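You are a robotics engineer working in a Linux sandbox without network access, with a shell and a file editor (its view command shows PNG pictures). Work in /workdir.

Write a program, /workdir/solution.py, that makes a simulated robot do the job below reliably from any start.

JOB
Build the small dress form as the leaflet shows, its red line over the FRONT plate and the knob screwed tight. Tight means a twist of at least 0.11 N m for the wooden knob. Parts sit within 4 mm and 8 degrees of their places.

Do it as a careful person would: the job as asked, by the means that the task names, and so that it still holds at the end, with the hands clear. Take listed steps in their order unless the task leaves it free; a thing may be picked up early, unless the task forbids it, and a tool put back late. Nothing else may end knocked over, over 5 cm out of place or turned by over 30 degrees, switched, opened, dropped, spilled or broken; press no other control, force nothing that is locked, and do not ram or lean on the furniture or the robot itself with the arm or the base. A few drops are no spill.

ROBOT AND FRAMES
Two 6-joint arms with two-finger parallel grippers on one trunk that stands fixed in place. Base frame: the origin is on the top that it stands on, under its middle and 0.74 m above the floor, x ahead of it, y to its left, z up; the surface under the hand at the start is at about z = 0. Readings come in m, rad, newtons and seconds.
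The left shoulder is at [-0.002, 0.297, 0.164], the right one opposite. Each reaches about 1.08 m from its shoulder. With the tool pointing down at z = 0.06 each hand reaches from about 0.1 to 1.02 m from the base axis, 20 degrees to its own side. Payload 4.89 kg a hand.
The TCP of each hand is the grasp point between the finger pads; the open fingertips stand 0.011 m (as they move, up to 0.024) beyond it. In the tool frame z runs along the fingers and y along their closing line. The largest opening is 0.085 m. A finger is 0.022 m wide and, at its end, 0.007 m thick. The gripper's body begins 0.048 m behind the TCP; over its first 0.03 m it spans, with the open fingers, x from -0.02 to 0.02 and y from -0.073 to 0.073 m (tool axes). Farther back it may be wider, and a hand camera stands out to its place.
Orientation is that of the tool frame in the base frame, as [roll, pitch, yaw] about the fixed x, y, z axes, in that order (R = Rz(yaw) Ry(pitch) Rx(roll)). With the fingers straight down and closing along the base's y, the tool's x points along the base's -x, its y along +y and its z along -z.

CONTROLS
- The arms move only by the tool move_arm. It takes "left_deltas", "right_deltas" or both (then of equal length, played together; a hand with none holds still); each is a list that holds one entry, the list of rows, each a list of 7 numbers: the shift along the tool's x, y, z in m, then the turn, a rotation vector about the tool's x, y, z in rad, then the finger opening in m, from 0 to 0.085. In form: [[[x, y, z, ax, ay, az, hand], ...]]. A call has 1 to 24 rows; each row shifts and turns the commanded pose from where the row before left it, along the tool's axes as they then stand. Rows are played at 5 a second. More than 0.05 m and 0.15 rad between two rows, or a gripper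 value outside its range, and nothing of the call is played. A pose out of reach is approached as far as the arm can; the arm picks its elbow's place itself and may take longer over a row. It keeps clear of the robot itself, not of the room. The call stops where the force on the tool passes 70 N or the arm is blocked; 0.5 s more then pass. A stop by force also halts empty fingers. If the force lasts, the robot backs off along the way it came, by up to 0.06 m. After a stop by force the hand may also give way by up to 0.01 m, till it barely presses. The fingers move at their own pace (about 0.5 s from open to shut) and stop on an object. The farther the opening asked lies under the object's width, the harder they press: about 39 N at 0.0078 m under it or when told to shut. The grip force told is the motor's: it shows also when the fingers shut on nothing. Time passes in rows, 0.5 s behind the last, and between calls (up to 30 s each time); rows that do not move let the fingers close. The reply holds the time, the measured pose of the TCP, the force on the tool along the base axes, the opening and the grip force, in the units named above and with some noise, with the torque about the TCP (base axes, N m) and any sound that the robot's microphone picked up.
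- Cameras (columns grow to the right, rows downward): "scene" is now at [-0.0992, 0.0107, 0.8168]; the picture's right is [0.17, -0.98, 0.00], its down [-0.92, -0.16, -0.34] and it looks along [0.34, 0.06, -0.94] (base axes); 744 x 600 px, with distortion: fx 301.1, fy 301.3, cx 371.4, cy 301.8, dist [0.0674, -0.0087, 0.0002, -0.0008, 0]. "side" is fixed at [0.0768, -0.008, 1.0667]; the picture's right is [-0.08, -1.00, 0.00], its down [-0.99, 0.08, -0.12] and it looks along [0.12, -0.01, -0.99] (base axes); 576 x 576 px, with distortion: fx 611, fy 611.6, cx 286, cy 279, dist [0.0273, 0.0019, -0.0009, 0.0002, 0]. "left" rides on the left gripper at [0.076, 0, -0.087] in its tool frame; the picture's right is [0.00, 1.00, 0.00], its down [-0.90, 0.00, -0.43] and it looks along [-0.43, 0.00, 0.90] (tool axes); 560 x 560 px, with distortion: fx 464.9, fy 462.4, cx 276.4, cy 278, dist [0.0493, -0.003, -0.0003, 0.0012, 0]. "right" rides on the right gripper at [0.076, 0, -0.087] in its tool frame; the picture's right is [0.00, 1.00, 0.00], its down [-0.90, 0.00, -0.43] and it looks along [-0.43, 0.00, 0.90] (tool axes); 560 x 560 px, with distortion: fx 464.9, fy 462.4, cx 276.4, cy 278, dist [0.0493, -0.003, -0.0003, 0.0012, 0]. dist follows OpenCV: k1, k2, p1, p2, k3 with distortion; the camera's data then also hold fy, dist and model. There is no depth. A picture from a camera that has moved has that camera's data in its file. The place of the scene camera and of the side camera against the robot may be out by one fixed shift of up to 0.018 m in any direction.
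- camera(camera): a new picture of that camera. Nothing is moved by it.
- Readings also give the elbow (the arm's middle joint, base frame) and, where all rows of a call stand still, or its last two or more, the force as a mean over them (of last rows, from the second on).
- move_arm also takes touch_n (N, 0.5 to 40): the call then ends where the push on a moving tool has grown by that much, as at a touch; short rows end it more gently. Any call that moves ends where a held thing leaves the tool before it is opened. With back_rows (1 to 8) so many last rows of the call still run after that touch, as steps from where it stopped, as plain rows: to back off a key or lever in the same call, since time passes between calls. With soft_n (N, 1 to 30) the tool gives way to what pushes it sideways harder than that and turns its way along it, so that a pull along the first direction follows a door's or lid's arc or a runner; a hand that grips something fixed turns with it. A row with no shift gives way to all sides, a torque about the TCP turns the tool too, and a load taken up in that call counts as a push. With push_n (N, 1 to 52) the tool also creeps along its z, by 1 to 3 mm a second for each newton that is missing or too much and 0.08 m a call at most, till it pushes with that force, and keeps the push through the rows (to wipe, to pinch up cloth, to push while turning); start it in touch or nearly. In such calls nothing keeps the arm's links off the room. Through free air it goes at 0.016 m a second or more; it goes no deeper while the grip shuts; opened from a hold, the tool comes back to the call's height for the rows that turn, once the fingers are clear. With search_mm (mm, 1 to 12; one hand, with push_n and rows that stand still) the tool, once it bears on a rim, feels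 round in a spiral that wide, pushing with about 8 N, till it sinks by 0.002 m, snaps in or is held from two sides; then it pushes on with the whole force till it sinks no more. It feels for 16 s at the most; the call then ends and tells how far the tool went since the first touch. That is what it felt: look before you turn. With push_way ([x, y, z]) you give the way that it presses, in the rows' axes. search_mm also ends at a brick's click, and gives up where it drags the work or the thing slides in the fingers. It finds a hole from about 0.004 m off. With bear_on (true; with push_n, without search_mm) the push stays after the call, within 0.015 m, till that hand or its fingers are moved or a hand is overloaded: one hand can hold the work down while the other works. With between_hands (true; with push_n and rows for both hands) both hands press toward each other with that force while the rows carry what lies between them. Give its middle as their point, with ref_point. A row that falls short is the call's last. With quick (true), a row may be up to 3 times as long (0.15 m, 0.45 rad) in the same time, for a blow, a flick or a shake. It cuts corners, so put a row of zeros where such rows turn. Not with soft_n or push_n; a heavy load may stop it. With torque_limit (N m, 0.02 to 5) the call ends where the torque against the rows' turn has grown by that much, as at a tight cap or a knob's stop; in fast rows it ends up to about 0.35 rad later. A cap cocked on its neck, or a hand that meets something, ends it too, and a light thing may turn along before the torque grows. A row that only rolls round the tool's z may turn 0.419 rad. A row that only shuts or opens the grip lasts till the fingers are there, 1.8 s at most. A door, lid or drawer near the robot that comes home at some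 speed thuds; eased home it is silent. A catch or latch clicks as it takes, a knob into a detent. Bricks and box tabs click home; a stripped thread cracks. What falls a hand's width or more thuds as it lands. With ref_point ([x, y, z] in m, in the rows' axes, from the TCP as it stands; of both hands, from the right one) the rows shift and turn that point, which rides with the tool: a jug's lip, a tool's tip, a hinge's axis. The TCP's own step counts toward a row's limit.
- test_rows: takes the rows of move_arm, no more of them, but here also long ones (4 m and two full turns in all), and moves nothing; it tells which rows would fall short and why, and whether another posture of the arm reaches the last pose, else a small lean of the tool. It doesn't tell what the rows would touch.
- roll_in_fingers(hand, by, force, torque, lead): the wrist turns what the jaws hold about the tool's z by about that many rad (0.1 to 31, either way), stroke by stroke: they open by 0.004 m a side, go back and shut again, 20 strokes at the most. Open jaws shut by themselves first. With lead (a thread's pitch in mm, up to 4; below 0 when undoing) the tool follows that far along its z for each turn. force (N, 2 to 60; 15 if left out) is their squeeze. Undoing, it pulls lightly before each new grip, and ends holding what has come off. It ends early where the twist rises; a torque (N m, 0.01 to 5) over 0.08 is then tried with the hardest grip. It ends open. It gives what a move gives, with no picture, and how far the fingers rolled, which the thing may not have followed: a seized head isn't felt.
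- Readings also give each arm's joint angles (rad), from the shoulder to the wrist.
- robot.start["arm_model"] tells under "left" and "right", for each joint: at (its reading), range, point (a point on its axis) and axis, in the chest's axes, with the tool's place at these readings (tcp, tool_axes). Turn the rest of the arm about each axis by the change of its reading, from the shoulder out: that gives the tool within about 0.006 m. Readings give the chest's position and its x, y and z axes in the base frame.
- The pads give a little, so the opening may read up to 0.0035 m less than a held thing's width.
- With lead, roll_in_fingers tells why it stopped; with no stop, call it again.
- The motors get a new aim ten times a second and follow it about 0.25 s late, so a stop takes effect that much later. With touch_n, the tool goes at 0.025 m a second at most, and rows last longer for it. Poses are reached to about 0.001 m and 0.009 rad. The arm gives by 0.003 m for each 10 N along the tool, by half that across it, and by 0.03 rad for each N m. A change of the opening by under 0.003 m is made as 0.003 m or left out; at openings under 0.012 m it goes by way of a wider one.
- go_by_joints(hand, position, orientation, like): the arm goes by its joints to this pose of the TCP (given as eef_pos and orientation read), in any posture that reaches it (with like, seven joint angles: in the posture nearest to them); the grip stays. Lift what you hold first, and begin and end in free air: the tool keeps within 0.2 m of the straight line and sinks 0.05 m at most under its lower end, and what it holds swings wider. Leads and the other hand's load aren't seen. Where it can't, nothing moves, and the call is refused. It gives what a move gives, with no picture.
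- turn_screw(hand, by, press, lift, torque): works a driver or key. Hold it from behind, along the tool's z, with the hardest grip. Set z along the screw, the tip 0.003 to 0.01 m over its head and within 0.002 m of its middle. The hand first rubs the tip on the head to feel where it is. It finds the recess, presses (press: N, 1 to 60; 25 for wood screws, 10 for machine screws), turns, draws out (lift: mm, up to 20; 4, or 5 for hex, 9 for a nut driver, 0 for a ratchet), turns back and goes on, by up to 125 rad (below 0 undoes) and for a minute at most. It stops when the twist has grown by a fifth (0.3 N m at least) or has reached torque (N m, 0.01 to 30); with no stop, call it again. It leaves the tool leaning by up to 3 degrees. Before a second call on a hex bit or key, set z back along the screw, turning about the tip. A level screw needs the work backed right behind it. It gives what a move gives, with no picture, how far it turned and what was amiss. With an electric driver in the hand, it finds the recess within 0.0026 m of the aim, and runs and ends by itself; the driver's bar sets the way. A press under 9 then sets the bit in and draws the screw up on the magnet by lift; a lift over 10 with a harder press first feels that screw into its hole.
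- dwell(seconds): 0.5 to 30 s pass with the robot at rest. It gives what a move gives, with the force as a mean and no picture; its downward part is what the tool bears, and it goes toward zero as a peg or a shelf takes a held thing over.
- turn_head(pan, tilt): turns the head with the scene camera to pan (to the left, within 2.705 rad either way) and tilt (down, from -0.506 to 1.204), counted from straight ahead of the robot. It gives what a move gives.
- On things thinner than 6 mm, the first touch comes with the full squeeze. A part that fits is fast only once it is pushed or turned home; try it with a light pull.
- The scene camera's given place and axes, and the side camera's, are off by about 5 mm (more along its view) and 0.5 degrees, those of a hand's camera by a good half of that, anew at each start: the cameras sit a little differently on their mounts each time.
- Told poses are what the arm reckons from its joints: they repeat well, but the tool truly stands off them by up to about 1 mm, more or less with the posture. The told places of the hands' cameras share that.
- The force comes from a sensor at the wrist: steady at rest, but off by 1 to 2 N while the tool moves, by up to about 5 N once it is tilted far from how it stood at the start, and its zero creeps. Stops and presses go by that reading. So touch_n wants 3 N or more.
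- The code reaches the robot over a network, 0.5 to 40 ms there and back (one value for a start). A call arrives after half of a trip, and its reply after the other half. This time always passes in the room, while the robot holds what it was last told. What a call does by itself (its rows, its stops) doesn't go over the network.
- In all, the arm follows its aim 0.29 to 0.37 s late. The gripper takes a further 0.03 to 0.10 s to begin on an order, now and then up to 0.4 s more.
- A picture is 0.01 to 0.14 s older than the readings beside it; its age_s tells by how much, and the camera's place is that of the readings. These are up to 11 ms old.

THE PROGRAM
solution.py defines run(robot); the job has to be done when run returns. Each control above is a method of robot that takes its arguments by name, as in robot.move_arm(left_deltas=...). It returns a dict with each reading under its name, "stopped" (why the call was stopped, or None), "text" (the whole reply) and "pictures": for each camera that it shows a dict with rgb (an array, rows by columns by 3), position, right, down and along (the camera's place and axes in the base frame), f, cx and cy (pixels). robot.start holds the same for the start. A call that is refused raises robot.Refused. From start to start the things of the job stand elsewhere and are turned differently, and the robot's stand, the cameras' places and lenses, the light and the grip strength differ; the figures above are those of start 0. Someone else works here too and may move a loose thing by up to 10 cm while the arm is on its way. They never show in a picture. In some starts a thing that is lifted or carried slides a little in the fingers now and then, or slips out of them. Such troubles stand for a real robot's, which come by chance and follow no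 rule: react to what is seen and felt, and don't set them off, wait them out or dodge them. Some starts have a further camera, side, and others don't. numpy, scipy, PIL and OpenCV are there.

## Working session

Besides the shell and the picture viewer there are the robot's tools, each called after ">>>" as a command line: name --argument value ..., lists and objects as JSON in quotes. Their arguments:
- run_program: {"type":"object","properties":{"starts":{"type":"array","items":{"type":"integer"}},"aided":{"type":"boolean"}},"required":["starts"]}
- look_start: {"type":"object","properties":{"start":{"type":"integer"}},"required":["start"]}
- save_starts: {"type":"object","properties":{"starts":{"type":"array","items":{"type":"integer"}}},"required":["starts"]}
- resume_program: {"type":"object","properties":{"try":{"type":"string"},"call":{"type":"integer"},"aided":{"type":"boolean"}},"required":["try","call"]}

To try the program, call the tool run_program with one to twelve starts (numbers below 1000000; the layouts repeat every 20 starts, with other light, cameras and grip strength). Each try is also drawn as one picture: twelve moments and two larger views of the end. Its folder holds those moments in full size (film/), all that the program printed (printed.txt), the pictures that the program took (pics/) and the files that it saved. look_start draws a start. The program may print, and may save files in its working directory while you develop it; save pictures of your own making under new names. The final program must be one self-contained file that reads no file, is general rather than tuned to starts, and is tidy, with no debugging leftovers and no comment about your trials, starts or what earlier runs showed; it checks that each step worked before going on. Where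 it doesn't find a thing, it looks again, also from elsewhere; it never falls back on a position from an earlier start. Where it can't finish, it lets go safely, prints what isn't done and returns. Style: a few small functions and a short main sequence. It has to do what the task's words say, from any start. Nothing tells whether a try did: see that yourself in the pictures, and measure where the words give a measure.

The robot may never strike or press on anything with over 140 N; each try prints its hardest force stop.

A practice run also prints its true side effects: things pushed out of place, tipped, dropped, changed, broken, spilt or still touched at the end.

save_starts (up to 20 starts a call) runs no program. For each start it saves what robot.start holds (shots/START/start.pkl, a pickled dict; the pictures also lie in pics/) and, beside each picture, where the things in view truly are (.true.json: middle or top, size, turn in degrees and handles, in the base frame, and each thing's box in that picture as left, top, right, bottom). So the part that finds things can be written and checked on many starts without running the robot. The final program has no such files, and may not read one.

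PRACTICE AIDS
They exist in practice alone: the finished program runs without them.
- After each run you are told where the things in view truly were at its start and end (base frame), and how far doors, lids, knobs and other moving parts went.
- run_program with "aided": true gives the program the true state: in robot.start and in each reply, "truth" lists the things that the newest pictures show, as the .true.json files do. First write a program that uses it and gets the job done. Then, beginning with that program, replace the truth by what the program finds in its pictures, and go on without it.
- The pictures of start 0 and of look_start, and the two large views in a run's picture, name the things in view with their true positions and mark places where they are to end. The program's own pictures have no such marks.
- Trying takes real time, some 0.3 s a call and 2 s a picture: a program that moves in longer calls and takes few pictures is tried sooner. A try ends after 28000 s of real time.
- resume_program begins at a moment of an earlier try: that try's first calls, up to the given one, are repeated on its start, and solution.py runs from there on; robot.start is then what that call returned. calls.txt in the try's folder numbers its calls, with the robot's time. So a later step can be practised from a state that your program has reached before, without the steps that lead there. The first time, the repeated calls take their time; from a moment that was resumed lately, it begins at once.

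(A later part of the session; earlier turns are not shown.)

```bash
cd /workdir/dev; ls; wc -l src/*; cat src/h_job.py
```

```text
MUJOCO_LOG.TXT
P1.pkl
P2.pkl
P3.pkl
P4.pkl
after.txt
aid.py
aid_survey.py
base0.py
before.txt
cam0.py
cont.py
cont2.py
devfit.py
drv.py
e.py
e1.py
e10.py
e11.py
e2.py
e3.py
e4.py
e5.py
e6.py
e7.py
e8.py
e9.py
f1.pkl
f1.py
f2.py
f3.py
f3b.py
f4.py
f4b.py
f5.py
fall.py
falls.pkl
fb.py
feas.py
feas.txt
fin.sh
fp.py
g.pkl
guard.py
kin0.py
kin1.py
m.py
m_bg.py
m_t25.py
mk.sh
mont.py
o1.txt
o2.txt
r.py
res.py
rv.py
show.py
src
src_v1
src_v2
src_v3
src_v4
src_v5
src_v6
sub.py
t.py
t10.py
t11.py
t12.py
t13.py
t14.py
t15.py
t16.py
t17.py
t18.py
t19.py
t2.py
t20.py
t21.py
t22.py
t23.py
t24.py
t25.py
t26.py
t27.py
t28.py
t29.py
t3.py
t30.py
t31.py
t32.py
t33.py
t34.py
t35.py
t36.py
t37.py
t38.py
t39.py
t4.py
t40.py
t41.py
t42.py
t43.py
t44.py
t45.py
t46.py
t47.py
t48.py
t49.py
t5.py
t50.py
t51.py
t52.py
t53.py
t54.py
t55.py
t56.py
t57.py
t58.py
t6.py
t7.py
t8.py
t9.py
tfall.py
tplan.py
tr.py
vis1.py
world1.py
x1.py
x2.py
x3.py
z.py
   74 src/a_geometry.py
  174 src/b_shapes.py
  187 src/c_arms.py
  251 src/d_vision.py
  181 src/e_rig.py
  246 src/f_plan.py
  269 src/g_find.py
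  267 src/h_job.py
 1649 total

# ---------------------------------------------------------------------------------------------------------- the job

STEPS = ("pole", "dish", "column", "hip", "waist", "bust", "neck plate", "knob", "first arm", "second arm")
NUDGES = [(0, 0), (0, 0), (1.2, 0), (-1.2, 0), (0, 1.2), (0, -1.2), (2.5, 0), (-2.5, 0)]
TWISTS = np.radians([0, 5, -5, 10, -10, 15, -15])
TIGHT = 0.15
TRIES = 18


def withdraw(rig):
    """Opens the fingers a little and backs away."""
    rig.held.clear()
    rig.set_opening(rig.gap + PLAY[rig.margin])
    rig.feel(rig.tool @ shift(z=-BACK), 0.005, 10)


def grasp(rig, name, hand, grip):
    """Shuts the fingers on the part; gives the load that the empty hand reads in this attitude."""
    in_part, width = (column[grip] for column in grips(kind(name))[:2])
    log("take", name, hand, to_twist(in_part) * 1000, width)
    rig.shunned.append(rig.poses[name] @ in_part)
    rig.use(hand)
    rig.set_opening(width + PLAY[rig.margin])
    rig.reach(rig.poses[name] @ in_part @ shift(z=-BACK))
    if not relocate(rig, [rig.snap()], name, ON_TABLE / 2, SEEN - 0.1 * rig.whim):
        raise Mishap("it is not where it was")
    tare = rig.load()
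    rig.feel(rig.poses[name] @ in_part, 0.004, 7)
    if (inv(rig.tool) @ rig.poses[name] @ in_part)[2, 3] > 0.004:
        log("short by", to_twist(inv(rig.tool) @ rig.poses[name] @ in_part) * 1000)
        rig.feel(rig.tool @ shift(z=-BACK), 0.005, 10)
        raise Mishap("the fingers met something")
    rig.set_opening(width - 0.012)
    log("gap", rig.gap, rig.reading("grasp_force"), rig.reading("force"))
    if abs(rig.gap - width) > 0.005:
        withdraw(rig)
        raise Mishap("the fingers missed it")
    rig.shunned.pop()
    return tare


def lift(rig, name, tare):
    """Lifts the part clear, further if it slides in the fingers; puts it back if anything comes with it."""
    gripped, pose = rig.tool, rig.remove(name)
    clear = pose[2, 3] + rise_from(rig, name, pose)
    rig.held[name] = inv(gripped) @ pose
    if kind(name) == "arm" and pose[2, 2] > 0.99:
        rig.slide(pose @ inv(HANGING) @ inv(rig.held[name]))
    for height in (pose[2, 3] + 0.01, clear, clear, clear):
        rise = height - (rig.tool @ rig.held[name])[2, 3]
        if rise < 0.005:
            break
        touched = rig.feel(shift(z=rise) @ rig.tool, 0.004, 15)
        weight = rig.load() - tare
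        log("lifted", name, rig.gap, weight)
        if touched or weight > (1.9 if kind(name) == "arm" else 3.2):
            rig.feel(gripped, 0.002, 15)
            rig.poses[name] = pose
            withdraw(rig)
            raise Mishap("it did not come free")
        if height == clear:
            locate_in_hand(rig, rig.snap(), name)


def set_down(rig, name, place):
    rig.reach(shift(z=LIFT) @ place @ inv(rig.held[name]))
    locate_in_hand(rig, rig.snap(), name)
    rig.feel(shift(z=0.008) @ place @ inv(rig.held[name]), 0.004)
    rig.feel(shift(z=-0.008) @ place @ inv(rig.held[name]), force=5)
    log("set down", to_twist(inv(place) @ rig.tool @ rig.held[name]) * 1000)
    rig.poses[name] = shift(z=place[2, 3] - (rig.tool @ rig.held[name])[2, 3]) @ rig.tool @ rig.held[name]
    withdraw(rig)


def push_free(rig, name):
    """Pushes or drags a part that lies where it can't be gripped a little way along the table."""
    hand, start, way, is_drag = plan_push(rig, name)
    log("push", name, hand, to_twist(start) * 1000, way * 1000, is_drag)
    rig.use(hand)
    rig.set_opening(0)
    rig.reach(start @ shift(z=-BACK))
    touched = rig.feel(start, 0.003, 5)
    if is_drag and (touched or rig.feel(shift(z=-0.02) @ start, force=5)):
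        stroke = [rig.tool] * 3 + between(rig.tool, shift(*way) @ rig.tool, 0.003)
        rig.play(stroke, push_n=8, push_way=(-UP @ start[:3, :3]).tolist())
    elif not touched:
        rig.feel(shift(*way) @ rig.tool, 0.003, 5)
    rig.poses[name] = shift(*(rig.tool - start)[:2, 3]) @ rig.poses[name]
    rig.feel(rig.tool @ shift(z=-BACK), 0.005, 10)


def tool_over(rig, name, seat, height, x=0.0, y=0.0, twist=0.0):
    """The pose of the tool that holds the part so high over its seat, nudged and twisted."""
    return base_of(rig, name) @ seat @ shift(x * MM, y * MM, height) @ turn("z", twist) @ inv(rig.held[name])


def height_over(rig, name, seat):
    return (inv(base_of(rig, name) @ seat) @ rig.tool @ rig.held[name])[2, 3]


def peep_at(rig, base, above):
    """A pose of the tool beside this one from which the camera sees most of the base past the held part."""
    x, y = np.cos(np.arange(8) * PI / 4), np.sin(np.arange(8) * PI / 4)
    tools = np.concatenate([above[None]] + [shift(r * x, r * y) @ above for r in (0.04, 0.07)])
    lens = rig.snap().picture
    seen = [len(outline(View(lens, tool @ CAMERA, rig.screens(tool)), base, rig.poses[base])[0]) for tool in tools]
    log("peep", np.array(seen), rig.has_room(tools) * 1)
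    return tools[np.argmax(np.minimum(seen, 0.8 * max(seen)) * rig.has_room(tools))]


def aim(rig, name, seat):
    """Brings the part over its seat, looking at both on the way."""
    part, views = PARTS[kind(name)], []
    rig.reach(peep_at(rig, part.base, tool_over(rig, name, seat, part.depth * MM + HOVER)))
    for is_last in (False, True):
        if is_last:
            rig.reach(tool_over(rig, name, seat, part.depth * MM + 0.035))
            rig.feel(tool_over(rig, name, seat, part.depth * MM + 0.012), 0.005)
        views.append(rig.snap())
        locate_in_hand(rig, views[-1], name)
        locate_base(rig, views, part.base)


def hand_passes_pole(rig, name, seat):
    """Whether the hand, as it now holds the part, stays off the pole all the way down."""
    heights = np.arange(0, PARTS[kind(name)].depth, 2) * MM
    tools, hand = shift(z=heights) @ seat @ inv(rig.held[name]), hand_beads(rig.gap)
    return gap_to_solids(placed_in_each(tools, hand[:, :3]), hand[:, 3], SOLIDS["pole"]).min() > 0.001


def start_onto(rig, name, seat, nudge):
    """Feels whether the part goes onto its base; where it only catches part of the way, tries small twists."""
    depth = PARTS[kind(name)].depth * MM
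    for twist in TWISTS:
        rig.feel(tool_over(rig, name, seat, min(height_over(rig, name, seat), depth) + 0.004, *nudge, twist), 0.003)
        touched = rig.feel(tool_over(rig, name, seat, max(depth - 0.018, 0.003), *nudge, twist), force=6)
        height = height_over(rig, name, seat)
        log("try", nudge, twist, touched, height * 1000, rig.reading("force"))
        if not touched or height < (depth - 0.0015 if name == "knob" else 0.004):
            rig.held[name] = rig.held[name] @ turn("z", -twist)
            return True
        if height > depth - 0.004:
            break
    return False


def slide_home(rig, name, seat):
    """Lowers the part, giving way to its base; tells whether something bears it then."""
    if height_over(rig, name, seat) > 0.01:
        rig.feel(tool_over(rig, name, seat, 0.005), 0.004, 12, soft_n=2)
    touched = height_over(rig, name, seat) > 0.012 or rig.feel(tool_over(rig, name, seat, -0.006))
    log("seat", height_over(rig, name, seat) * 1000, rig.reading("force"))
    return touched or height_over(rig, name, seat) > -0.0045


def screw_tight(rig, seat):
    """Turns the knob, which is between the fingers and on its stud, till it is tight, and lets go."""
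    rig.held.clear()
    rig.poses["knob"] = base_of(rig, "knob") @ seat
    for _ in range(5):
        rig.now = rig.robot.roll_in_fingers(hand=rig.hand, by=20, force=30, torque=TIGHT, lead=1.25)
        log("rolled", rig.now.get("fingers rolled"), rig.now["stopped"], rig.tool[:3, 3] * 1000)
        rig.is_tight = "torque asked for" in str(rig.now["stopped"])
        if rig.now["stopped"]:
            break
    withdraw(rig)


def put_on(rig, name, seat):
    """Puts the held part into its seat and lets go."""
    for nudge in NUDGES:
        aim(rig, name, seat)
        if PARTS[kind(name)].base == "pole" and not hand_passes_pole(rig, name, seat):
            rig.feel(tool_over(rig, name, seat, PARTS[kind(name)].depth * MM + HOVER), 0.005)
            raise Mishap("it has slid in the fingers")
        if start_onto(rig, name, seat, nudge):
            if name == "knob":
                return screw_tight(rig, seat)
            if slide_home(rig, name, seat):
                rig.poses[name] = settled(name, base_of(rig, name) @ seat)
                return withdraw(rig)
        rig.feel(tool_over(rig, name, seat, PARTS[kind(name)].depth * MM + 0.015), 0.004, 20, soft_n=2)
    raise Mishap("it would not go on")


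def put_aside(rig, name):
    """Lays the held part on a free place of the table: as flat as the hand can get it there."""
    flat = [np.eye(4)] * 24 * (name in STANDING) + on_its_side(name)
    for rests in [flat] + [[lying(name, tilt, roll) for roll in range(0, 360, 15)] for tilt in (80, 65, 45)]:
        for place in free_places(rig, name, rests):
            if room_for(rig, rig.hand, name, [place @ inv(rig.held[name])], [rig.gap], LIFT)[0]:
                return set_down(rig, name, place)
    raise Mishap("there is no room to put it down")


def bring(rig, name):
    """Takes the part a stage on: to its seat, or to a place on the table where a better grip is to be had."""
    if rig.held:
        put_aside(rig, name)
        follow(rig, "foot")
    find(rig, name)
    seat = seat_under(rig, name, rig.poses[name], 0.006)
    if not (choice := plan(rig, name)):
        return push_free(rig, name)
    hand, grip, end, is_seat = choice
    tare = grasp(rig, name, hand, grip)
    if name == "knob" and seat is not None:
        return screw_tight(rig, seat)
    lift(rig, name, tare)
    return put_on(rig, name, end) if is_seat else set_down(rig, name, end)


def is_built_in(rig, name):
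    """If the part was last known over a seat, looks whether it sits there, and if so counts it as built in."""
    last = rig.poses.get(name, rig.lost.get(name))
    seat = None if rig.held else seat_under(rig, name, last, 0.03)
    if seat is None:
        return False
    place = rig.done.get(PARTS[kind(name)].base, np.eye(4)) @ settled(name, seat)
    if not is_seated(rig, name, rig.poses["foot"] @ place) or name == "knob" and not rig.is_tight:
        return False
    rig.done[name] = shift(*place[:3, 3]) if name == "pole" else place
    rig.poses[name] = nominal(rig, name)
    return True


def build_in(rig, name):
    """Brings one part into its place, by as many tries as it takes, within reason."""
    rig.whim, trouble = 0, "it does not sit in its place"
    rig.done.pop(name, None)
    for _ in range(TRIES):
        try:
            if is_built_in(rig, name):
                return
            bring(rig, name)
        except (Mishap, rig.robot.Refused) as mishap:
            rig.whim, trouble = 1, mishap
            log("MISHAP", mishap)
            if name in rig.lost and rig.gap < WIDEST - 0.005:
                withdraw(rig)
    raise Defeat(f"no way to build in the {name}: {trouble}")


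def finish(rig):
    """Puts down what is still held and parks the hand."""
    for _ in range(3):
        try:
            for name in list(rig.held):
                put_aside(rig, name)
            return rig.park()
        except (Mishap, rig.robot.Refused) as mishap:
            print(f"The hand is not parked yet: {mishap}.")


def run(robot):
    rig = Rig(robot)
    try:
        clear_the_view(rig)
        survey(rig)
        for name in (*STEPS, "first arm"):      # the first arm is checked again once the second hangs
            log("=====", name, rig.now["time"])
            build_in(rig, name)
    except Exception as trouble:
        log("DEFEAT", __import__("traceback").format_exc())
        print(f"Stopped: {trouble}. Not done: {', '.join(name for name in STEPS if name not in rig.done)}.")
    finish(rig)
```

```bash
cd /workdir/dev; cat src/c_arms.py; cat src/g_find.py
```

```text
# ------------------------------------------------------------------------------------- the arms and their clearance

HANDS = ("right", "left")
MIRROR = {"right": np.eye(4), "left": np.diag([1.0, -1, 1, 1])}
SHOULDER = shift(0.06, -0.42, 0.164)
LIMITS = np.array([[-2.967, 2.967], [-1.658, 1.954], [0.035, 2.862], [-1.151, 4.764], [0.3, 2.84], [-3.054, 3.054]])
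PARKED = {"right": np.array([1.5, -0.08, 0.32, 0.24, 1.57, 0]), "left": np.array([1.4, -0.4, 0.9, 0.5, 1.57, 0])}
DOWN = turn("y", PI)
CAMERA_LEAN = 0.4433
CAMERA = shift(0.076, 0, -0.087) @ turn("y", -CAMERA_LEAN) @ turn("z", PI / 2)
WIDEST = 0.085


def link_poses(hand, joints):
    """The poses of the four links and of the tool, for each row of joint angles."""
    q = np.atleast_2d(joints).T
    links = [MIRROR[hand] @ SHOULDER @ turn("z", q[0])]
    links.append(links[-1] @ shift(0, 0.138, 0) @ turn("y", q[1]))
    links.append(links[-1] @ shift(0, -0.131, 0.425) @ turn("y", q[2]))
    links.append(links[-1] @ shift(0, 0.127, 0.392) @ turn("y", -q[3]))
    wrist = links[-1] @ shift(x=0.1) @ turn("x", PI / 2 - q[4]) @ turn("z", -q[5])
    return links + [wrist @ DOWN @ shift(z=0.242) @ MIRROR[hand]]


def joints_for(hand, tools, margin=(0.14, 0.14, 0.09, 0.14, 0.14, 0.14)):
    """Joint angles with the elbow up for each tool pose; nan where they do not keep the margin to their limits."""
    wrist = inv(SHOULDER) @ MIRROR[hand] @ np.reshape(tools, (-1, 4, 4)) @ MIRROR[hand] @ shift(z=-0.242) @ DOWN
    x, y, z = wrist[:, :3, 3].T
    with np.errstate(invalid="ignore"):
        pan = np.arctan2(y, x) - np.arcsin(0.134 / np.hypot(x, y))
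        w = turn("z", -pan) @ wrist
        pitch = np.arctan2(w[:, 0, 2], w[:, 2, 2])
        out, up = w[:, 0, 3] - 0.1 * np.cos(pitch), z + 0.1 * np.sin(pitch)
        elbow = np.arccos((out ** 2 + up ** 2 - 0.425 ** 2 - 0.392 ** 2) / (2 * 0.425 * 0.392))
        lift = np.arctan2(out, up) - np.arctan2(0.392 * np.sin(elbow), 0.425 + 0.392 * np.cos(elbow))
        q = np.c_[pan, lift, elbow, lift + elbow - pitch, np.arccos(-w[:, 1, 2]), -np.arctan2(w[:, 1, 0], w[:, 1, 1])]
        q = (q - LIMITS.mean(1) + PI) % (2 * PI) - PI + LIMITS.mean(1)
        q[~((q > LIMITS[:, 0] + margin) & (q < LIMITS[:, 1] - margin)).all(1)] = np.nan
    return q


def pointing(heading, tilt):
    """The tool pointing down, then tilted about its closing line; a tilt above zero raises the camera."""
    return turn("z", heading) @ turn("y", tilt) @ DOWN


def beads(start, end, radius, count):
    """A row of spheres: centres and radii."""
    return np.c_[np.linspace(start, end, count), np.zeros(count) + radius]


LINKS = [np.r_[beads((0, 0, -0.15), (0, 0, 0.015), np.linspace(0.083, 0.063, 5), 5),
               beads((0, 0.04, 0), (0, 0.15, 0), 0.064, 4)],
         np.r_[beads((0, 0, 0.05), (0, 0, 0.375), [0.06, 0.05] + [0.046] * 5 + [0.05, 0.06], 9),
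               beads((0, 0.012, 0.425), (0, -0.125, 0.425), 0.063, 5)],
         np.r_[beads((0, 0, 0.05), (0, 0, 0.36), [0.055] + [0.041] * 9, 10),
               beads((0, -0.018, 0.392), (0, 0.09, 0.392), 0.043, 5)],
         beads((-0.022, 0, 0), (0.07, 0, 0), 0.043, 5)]
BASE, UPPER_ARM, FOREARM, WRIST, HAND = slice(0, 5), slice(0, 16), slice(16, 36), slice(36, None), slice(46, None)
HOUSINGS = np.r_[17:24, 32:38]      # at both ends of the forearm; they need a wider berth


def tip_reach(gap):
    """How far the fingertips stand beyond the TCP at this opening."""
    return 0.011 + 0.0572 * (np.sqrt(1 - ((gap / 2 - 0.0051) / 0.0572) ** 2) - 0.757)


@cache
def hand_beads(gap, leeway=0.0):
    """The wrist, the camera, the fingers and the casing on the back; the leeway thins the last two for close work."""
    tip, y = tip_reach(gap), gap / 2
    crank = np.arccos((y - 0.0055) / 0.0575) - 0.99
    knuckle, follower = np.array([0, 0.0306 + 0.0317 * np.cos(crank), 0.0317 * np.sin(crank) - 0.0835]), (0, y, tip)
    finger = np.concatenate(
        [beads((x, y + 0.0035, tip - 0.004), (x, y + 0.0035, tip - 0.032), 0.0035, 5) for x in (-0.007, 0, 0.007)]
        + [beads((-0.0095, y + 0.002, tip - 0.0015), (0.0095, y + 0.002, tip - 0.0015), 0.0015, 2)]
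        + [beads((x, 0.013, -0.0775), np.add(follower, (x, 0.008, -0.044)), 0.008, 4) for x in (-0.011, 0.011)]
        + [beads(knuckle, np.add(follower, (0, 0.025, -0.051)), 0.0075, 5), beads((0, 0.04, -0.08), knuckle, 0.008, 2),
           beads(np.add(follower, (0, 0.009, -0.02)), np.add(follower, (0, 0.016, -0.042)), 0.007, 3)])
    casing = np.concatenate([beads((-0.049, -0.01, z), (-0.049, 0.01, z), 0.005, 3) for z in (-0.087, -0.102, -0.117)])
    slim = np.r_[finger, finger * [1, -1, 1, 1], casing] - [0, 0, 0, leeway]
    return np.r_[beads((0, 0, -0.265), (0, 0, -0.115), np.linspace(0.043, 0.039, 7), 7),
                 beads((0, -0.018, -0.068), (0, 0.018, -0.068), 0.021, 3),
                 beads((0, -0.012, -0.09), (0, 0.012, -0.09), 0.03, 2),
                 beads((0.04, 0, -0.115), (0.066, 0, -0.108), 0.01, 3),
                 beads((0.083, -0.004, -0.102), (0.083, 0.004, -0.102), 0.021, 2), slim]


def part_beads(name, pose):
    rows = []
    for place, (a, b, c) in SOLIDS[kind(name)]:
        radius = min(a, b or a, c, 0.012)
        spans = [np.linspace(radius - s, s - radius, int(s / radius + 0.99)) for s in (a, b or a, c)]
        centres = np.stack(np.meshgrid(*spans), -1).reshape(-1, 3)
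        rows.append(np.c_[placed(pose @ place, centres), radius + 0 * centres[:, 0]])
    return np.concatenate(rows)


def arm_beads(hand, joints, on_tool):
    groups = LINKS + [on_tool]
    centres = [placed_in_each(poses, group[:, :3]) for poses, group in zip(link_poses(hand, joints), groups)]
    return np.concatenate(centres, 1), np.concatenate(groups)[:, 3]


def gap_to_solids(centres, radii, solids, enough=0.06):
    """For each set of beads the least gap to the solids."""
    least = np.full(len(centres), enough)
    low, high = centres.min(0) - (radii + enough)[:, None], centres.max(0) + (radii + enough)[:, None]
    for pose, (a, b, c) in solids:
        extent = abs(pose[:3, :3]) @ [a, b or a, c]
        near = ((low < pose[:3, 3] + extent) & (high > pose[:3, 3] - extent)).all(1)
        if near.any():
            x, y, z = abs(pose[:3, :3].T @ (centres[:, near].reshape(-1, 3) - pose[:3, 3]).T)
            out = np.array([x - a, y - b, z - c] if b else [np.hypot(x, y) - a, z - c])
            gaps = np.sqrt((np.maximum(out, 0) ** 2).sum(0)) + np.minimum(out.max(0), 0)
            least = np.minimum(least, (gaps.reshape(len(centres), -1) - radii[near]).min(1))
    return least


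def gap_to_beads(centres, radii, others, other_radii, enough=0.06):
    reach = (radii[:, None] + other_radii + enough)[..., None]
    near = (centres.min(0)[:, None] < others.max(0) + reach) & (centres.max(0)[:, None] > others.min(0) - reach)
    i, j = np.nonzero(near.all(-1))
    return (norm(centres[:, i] - others[:, j], axis=2) - radii[i] - other_radii[j]).min(1, initial=enough)


def stretch(joints):
    """How far the wrist stands out from the shoulder's axis; near it the arm may flip into another posture."""
    _, lift, elbow, wrist = joints.T[:4]
    return 0.425 * np.sin(lift) + 0.392 * np.sin(lift + elbow) + 0.1 * np.cos(lift + elbow - wrist)


def clearance(hand, joints, on_tool, solids, resting=PARKED):
    """For each row of joint angles the least gap to the solids, the room and the robot, the other arm resting."""
    joints = np.atleast_2d(joints)
    least, valid = np.full(len(joints), -1.0), ~np.isnan(joints).any(1)
    if valid.any():
        other = HANDS[1 - HANDS.index(hand)]
        c, r = arm_beads(hand, joints[valid], on_tool)
        moving = c[:, BASE.stop:], r[BASE.stop:]
        to_robot = [gap_to_beads(c, r, *arm_beads(other, resting[other], hand_beads(WIDEST))) - 0.024,
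                    gap_to_beads(c[:, WRIST], r[WRIST], c[:, UPPER_ARM], r[UPPER_ARM]) - 0.02,
                    gap_to_beads(c[:, HAND], r[HAND], c[:, FOREARM], r[FOREARM]) - 0.012,
                    gap_to_solids(*moving, MAST) - 0.008, stretch(joints[valid]) - 0.07]
        to_room = [gap_to_solids(*moving, ROOM + solids),
                   gap_to_solids(c[:, HOUSINGS], r[HOUSINGS], ROOM + solids) - 0.024]
        least[valid] = np.min(to_robot + to_room, 0)
    return least


def joint_line(start, end, step=0.03):
    return np.linspace(start, end, int(abs(end - start).max() / step) + 2)


def find_way(is_free, start, end, tries=2500):
    """Joint angles to pass from start to end, by growing a random tree from each of them; None if there is no way."""
    rng = np.random.default_rng(0)
    low = np.maximum(np.minimum(start, end) - 0.8, LIMITS[:, 0] + 0.1)
    high = np.minimum(np.maximum(start, end) + 0.8, LIMITS[:, 1] - 0.1)

    def is_open(a, b):
        return is_free(joint_line(a, b, 0.2)) and is_free(joint_line(a, b))

    def grow(branches, goal, reach):
        branch = min(branches, key=lambda b: abs(b[-1] - goal) @ [3, 3, 2, 1, 1, 0.5])
        node = branch[-1] + (goal - branch[-1]) * min(1, reach / (abs(goal - branch[-1]).max() + 1e-9))
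        if is_open(branch[-1], node):
            branches.append(branch + [node])
            return True
        return False

    if is_open(start, end):
        return [start, end]
    trees = [[start]], [[end]]
    for k in range(tries):
        this, other = trees[k % 2], trees[1 - k % 2]
        if grow(this, rng.uniform(low, high), rng.choice([0.15, 0.5])) and grow(other, this[-1][-1], 9):
            way = trees[0][-1] + trees[1][-1][-2::-1]
            way = [q for a, b in zip(way, way[1:]) for q in joint_line(a, b, 0.4)[:-1]] + [end]
            for _ in range(50):
                i, j = sorted(rng.integers(0, len(way), 2))
                if j > i + 1 and is_open(way[i], way[j]):
                    way = way[:i + 1] + way[j:]
            return way
    return None



# ---------------------------------------------------------------------------------------------- finding the things

SEEN, LIKELY, SURE = 0.55, 0.625, 0.7       # supports: from the least of a real thing to more than chance gives
UPRIGHT = np.array([4 * MM, 4 * MM, 0, 0, 0, 0.04])
ON_TABLE = np.array([4 * MM, 4 * MM, 0.5 * MM, 0.004, 0.004, 0.04])
LOOSE = np.array([4 * MM, 4 * MM, 4 * MM, 0.15, 0.15, 0.15])
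SPINNING = np.array([0.5 * MM, 0.5 * MM, 0.5 * MM, 0.005, 0.005, 0.25])
IN_HAND = np.array([2.5 * MM, 1 * MM, 2.5 * MM, 0.01, 0.06, 0.015])
WOBBLE = np.array([1.5 * MM, 1.5 * MM, 0.6 * MM, 0.015, 0.015, 0.025])
SEATED = np.array([3 * MM, 3 * MM, 3 * MM, 0.02, 0.02, 0.04])
OVERVIEW = [np.array([0.25, y, 0]) for y in (-0.25, 0, 0.25)]
REGIONS = [np.array([x, y, 0]) for x in (0.15, 0.4) for y in (0, 0.28, -0.28)]
SPOTS = [np.array([x, y, 0]) for x in (0.08, 0.26, 0.44, 0.6) for y in np.arange(-0.45, 0.82, 0.18)]


def relocate(rig, views, name, slack, least=SEEN):
    """Corrects the known pose of a part from the views; tells whether it is there."""
    pose, score = locate(views, name, rig.poses[name], slack, shift(*middle(name, rig.poses[name])))
    log("relocate", name, to_twist(inv(rig.poses[name]) @ pose) * 1000, score, has_its_colour(views, name, pose))
    if score < least or not has_its_colour(views, name, pose):
        return False
    rig.poses[name] = pose
    return True


def shown(views, name, pose):
    """How much of a thing's outline the views should show."""
    return sum(len(outline(view, name, pose)[0]) for view in views)


def best_of(views, name, poses, slack, is_possible=lambda pose: True, lead=1.0):
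    """The one of these rough poses that accounts for the most edges, corrected, and its score; the first has a lead."""
    found = []
    for pose in poses:
        pose = fit(views, name, pose, slack, shift(*middle(name, pose)), reaches=(14, 9, 6, 4, 2.5, 2))[0]
        score = is_possible(pose) * (support(views, name, pose) + 0.15 * red_line(views, name, pose))
        found.append((max(score - 0.4, 0) * shown(views, name, pose) * (1 if found else lead), pose, score))
    return max(found, key=lambda item: item[0], default=(0, None, 0))[1:]


def could_lie(rig, name, pose, leeway=0.0):
    """Whether a part in this pose would be neither in the air nor inside of something."""
    points = placed(pose, surface(name))
    gaps = gap_to_solids(points[:, None], np.zeros(1), rig.solids(without=[name]) + MAST + ROOM[:1])
    is_borne = points[:, 2].min() < 0.03 or seat_under(rig, name, pose, 0.012) is not None
    is_own_place = gap_to_solids(middle(name, pose)[None, None], np.zeros(1), rig.solids([name, "pole", *PEGS]))[0] > 0
    return is_borne and is_own_place and gaps.min() < 0.006 + leeway and (gaps < -0.002 - leeway).mean() < 0.12


def look_alikes(name, pose):
    """This pose and those for which it could be mistaken: the part turned over, or the round knob turned any way."""
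    if name == "knob":
        turns = [pose, np.eye(4), turn("x", PI)] + [turn("z", k * PI / 4) @ turn("x", PI / 2) for k in range(8)]
    elif name == "column":      # its two ends are alike
        turns = [pose @ turn("x", PI * (pose[2, 2] < -0.5))]
    else:
        turns = [pose @ turn("z", spin) @ turn("x", flip) for spin in (0, PI) for flip in (0, PI)]
    return [shift(*middle(name, pose) - middle(name, other)) @ other for other in turns]


def inspect(rig, name, guess):
    """Looks closely at a part that is known only roughly; gives its pose and the score."""
    rig.poses[name] = guess
    views = rig.look_at(middle(name, guess), 0.18, 3, (28, 14, 42, -25), through=[name])
    del rig.poses[name]
    fits = [locate(views, name, pose, LOOSE, shift(*middle(name, pose)))[0] for pose in look_alikes(name, guess)]
    fits = [locate(views, name, pose, SPINNING, pose)[0] for pose in fits]
    pose, score = best_of(views, name, fits, LOOSE, lambda pose: could_lie(rig, name, pose), 1.08)
    log("inspect", name, to_twist(pose) * 1000, score, has_its_colour(views, name, pose))
    is_in_view = shown(views, name, pose) > 0.3 * shown([view.only() for view in views], name, pose)
    return pose, score * is_in_view * has_its_colour(views, name, pose)


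def candidates(rig, views, name, spot):
    """The poses near a spot, the best first, in which the views may show the part."""
    rests, found = [lying(name, tilt, roll) for tilt in range(0, 360, 30) for roll in (0, 90)], []
    for place in search(views, name, spot + 0.004 * UP, 0.11, rests)[:8]:
        poses = [pose for pose in place if could_lie(rig, name, pose, 0.004) and has_its_colour(views, name, pose)]
        found.append(best_of(views, name, poses[:6], LOOSE, lambda pose: could_lie(rig, name, pose, 0.002)))
    log("hunt", name, spot, [(round(float(s), 2), (middle(name, p) * 1000).round().tolist()) for p, s in found if s > 0.4])
    return [pose for pose, score in sorted(found, key=lambda item: -item[1]) if score > SEEN - 0.05][:2]


def guesses(rig, name):
    """Rough poses of a lost part: where it came from, on top of its base, or on the table, the nearest first."""
    seat, last = seat_under(rig, name, rig.lost[name], 0.03), middle(name, rig.lost[name]) * [1, 1, 0]
    if 0 < norm(rig.lost[name] - rig.former[name]) and norm((rig.lost[name] - rig.former[name])[:2, 3]) < 0.02:
        yield rig.former[name]
    if seat is not None:
        yield base_of(rig, name) @ seat @ shift(z=max(PARTS[kind(name)].depth - 11, 7) * MM)
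    for spot in [last] + sorted(SPOTS, key=lambda other: norm(other - last)):
        try:
            views = rig.look_at(spot + 0.03 * UP, 0.3, 2, (14, 0, -15, 28), through=rig.poses)
        except Mishap:
            continue
        yield from candidates(rig, views, name, spot)


def hunt(rig, name):
    """Searches for a lost part till it is found beyond doubt, or else takes the best find."""
    best = None, 0
    for least in (LIKELY, SEEN):
        for guess in guesses(rig, name):
            best = max(best, inspect(rig, name, guess), key=lambda found: found[1])
            if best[1] > SURE:
                break
        if best[1] > least:
            rig.poses[name] = best[0]
            del rig.lost[name]
            return
        rig.whim = 1
    raise Defeat(f"the {name} is nowhere to be seen")


def is_there(rig, name):
    """Looks at a part where it is thought to be, and if need be again from other sides."""
    if not any(name in rig.loads[board] for board in PEGS):
        rig.poses[name], score = inspect(rig, name, rig.poses[name])
        return score > LIKELY
    point = middle(name, rig.poses[name])
    return (relocate(rig, rig.look_at(point, 0.18, through=[name]), name, ON_TABLE)
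            or relocate(rig, rig.look_at(point, 0.2, 2, (28, 14, 42), through=[name]), name, ON_TABLE))


def seek(rig, views, carrier, spots, least):
    """Finds the leaflet, a board or the foot near one of the spots; tells whether it is there."""
    views, shape, found = [view.only("fingers", "mast") for view in views], rig.laden(carrier), []
    for spot in spots:
        places = search(views, shape, spot, 0.15, [np.eye(4)])
        poses = [pose for place, count in zip(places, (4, 1)) for pose in place[:count]]
        found.append(best_of(views, shape, poses, 3 * UPRIGHT))
        if found[-1][1] > 0.78:
            break
    pose, score = max(found, key=lambda item: item[1])
    log("seek", carrier, to_twist(pose) * 1000, np.array([item[1] for item in found]))
    if score > least:
        rig.place(carrier, pose)
    return score > least


def calibrate(rig, hand):
    """Finds how the hand's camera sits on its mount, from views of the foot from several sides."""
    foot = rig.poses["foot"]
    views = rig.look_at(placed(foot, 0.03 * UP), 0.16, 4, (28, 0, 14, -15, 40), [hand], ["foot"])
    rig.poses["foot"], rig.corrections[hand] = fit(views, "foot", foot, UPRIGHT, foot, reaches=(20, 14, 10, 7, 5, 3, 2),
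                                                   camera_slack=[3 * MM] * 3 + [0.006] * 3)
    log("calibrate", hand, len(views), to_twist(rig.corrections[hand]) * 1000, to_twist(rig.poses["foot"]) * 1000)


def look_over(rig, carrier):
    """Looks more closely at a board or the foot, and searches for the parts that are missing on it."""
    shape, pose = rig.laden(carrier), rig.poses[carrier]
    views = rig.look_at(middle(carrier, pose), 0.3, 2, (14, 0, 28, -15), through=rig.poses)
    fits = [locate([view.only("fingers", "mast") for view in views], shape, pose @ turn("z", k * PI / 2), UPRIGHT, pose)
            for k in range(4 if carrier == "foot" else 1)]
    log("look over", carrier, np.array([f[1] for f in fits]), to_twist(inv(pose) @ fits[0][0]) * 1000)
    rig.place(carrier, max(fits, key=lambda item: item[1])[0])
    for name in PEGS.get(carrier, ()):
        if name in rig.loads[carrier] and not (relocate(rig, views, name, ON_TABLE / 3, 0.65) or is_there(rig, name)):
            rig.lost[name] = rig.remove(name)
            hunt(rig, name)


def survey(rig):
    """Finds everything on the table, first from high up and then from nearer."""
    views, missing = [], list(rig.loads)
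    for slants, least in (((0, 14, -15), SEEN + 0.1), ((28, 14), SEEN)):
        views += [view for spot in OVERVIEW for view in rig.look_at(spot, 0.52, 1, slants, through=rig.poses)]
        missing = [carrier for carrier in missing if not seek(rig, views, carrier, REGIONS, least)]
        if not missing:
            break
    else:
        raise Defeat(f"the {missing[0]} is nowhere to be seen")
    rig.unseen = []
    for hand in sorted(HANDS, key=lambda hand: hand != rig.hand):
        calibrate(rig, hand)
    for carrier in ("foot", *PEGS):
        look_over(rig, carrier)


def follow(rig, carrier):
    """Looks from high up whether a board or the foot has been moved, and if so finds it again."""
    pose = rig.poses[carrier]
    views = rig.look_at(pose[:3, 3], 0.45, 2, through=rig.poses)
    nearby, score = locate([view.only("fingers", "mast") for view in views], rig.laden(carrier), pose, UPRIGHT, pose)
    log("follow", carrier, to_twist(inv(pose) @ nearby) * 1000, score)
    if seek(rig, views, carrier, [pose[:3, 3]], max(score + 0.1, SEEN)):
        look_over(rig, carrier)
    elif score > SEEN and norm(to_twist(inv(pose) @ nearby) * [1, 1, 1, 0.1, 0.1, 0.1]) > 0.003:
        rig.place(carrier, nearby)
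        look_over(rig, carrier)


def find(rig, name):
    """Makes sure where a part is, even if it has fallen or been moved."""
    for board in PEGS:
        if name in rig.loads[board]:
            if not rig.whim and is_there(rig, name):
                return
            follow(rig, board)
    if name in rig.poses and not is_there(rig, name):
        rig.lost[name] = rig.remove(name)
    if name in rig.lost:
        hunt(rig, name)


def clear_the_view(rig):
    """Raises each hand over everything on the table, draws it out from under the shelf and parks it."""
    rig.unseen = UNSEEN
    for rig.hand in sorted(HANDS, key=lambda hand: rig.now[f"{hand}_eef_pos"][0]):
        for x in (0.58, 0.33):
            rig.slide(shift(min(x - rig.tool[0, 3], 0), 0, max(0.295 - rig.tool[2, 3], 0)) @ rig.tool, 0.02)
        rig.park()


def nominal(rig, name):
    """Where the foot or a built-in part is if the pole stands straight."""
    return rig.poses["foot"] @ rig.done.get(name, np.eye(4))


def locate_base(rig, views, name):
    """Corrects the pose of what a part goes onto, and of all that is built with it, unless it is out of sight."""
    if shown(views, name, rig.poses[name]) < 30:
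        log("base out of sight")
        return
    slack = ON_TABLE / 2 if name == "foot" else WOBBLE
    pose, score = locate(views, name, nominal(rig, name), slack, rig.poses["foot"] @ shift(z=0.025))
    log("base", name, to_twist(inv(nominal(rig, name)) @ pose) * 1000, score)
    if score < SEEN - 0.1:
        raise Mishap(f"the {name} is not where it was")
    change = pose @ inv(rig.poses[name])
    for other in {name, *rig.done}:
        rig.poses[other] = change @ rig.poses[other]


def locate_in_hand(rig, view, name):
    pose, score = locate([view], name, rig.tool @ rig.held[name], IN_HAND, rig.tool @ shift(z=0.012))
    if score < SEEN + 0.15:
        pose, score = locate([view], name, pose, 3 * IN_HAND, rig.tool @ shift(z=0.012))
    if kind(name) == "arm":
        pose, score = locate([view], name, pose, SPINNING / 2, pose)
    if name == "pole" and (slid := brass_beyond(view, pose)) > 0.003:
        pose, score = locate([view], name, pose @ shift(z=-slid), IN_HAND / 2, rig.tool @ shift(z=0.012))
    log("in hand", name, to_twist(inv(rig.tool @ rig.held[name]) @ pose) * 1000, score)
    if score > SEEN - 0.1:
        rig.held[name] = inv(rig.tool) @ pose
        view.screens[name] = placed(pose, shape_of(name).faces)


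def is_seated(rig, name, pose):
    """Looks from several sides whether the part sits in this pose, and notes where it is, or that it is lost."""
    last = rig.lost.pop(name, pose)
    rig.poses[name] = pose
    for count, least in ((2, SURE), (4, LIKELY)):
        views = rig.look_at(middle(name, pose), 0.18, count, (42, 28, 55), through=[name, "pole"])
        if relocate(rig, views, name, SEATED, least):
            break
    else:
        rig.lost[name] = last
        rig.remove(name)
        return False
    miss, backward = to_twist(inv(pose) @ rig.poses[name]), rig.poses[name] @ turn("z", PI)
    log("seated", name, miss * 1000, red_line(views, name, rig.poses[name]), red_line(views, name, backward))
    if red_line(views, name, backward) > red_line(views, name, rig.poses[name]) + 0.6:
        rig.poses[name] = backward
        return False
    return norm(miss[:2]) < 0.01 and abs(miss[2]) < 0.003 and norm(miss[3:5]) < 0.1
```

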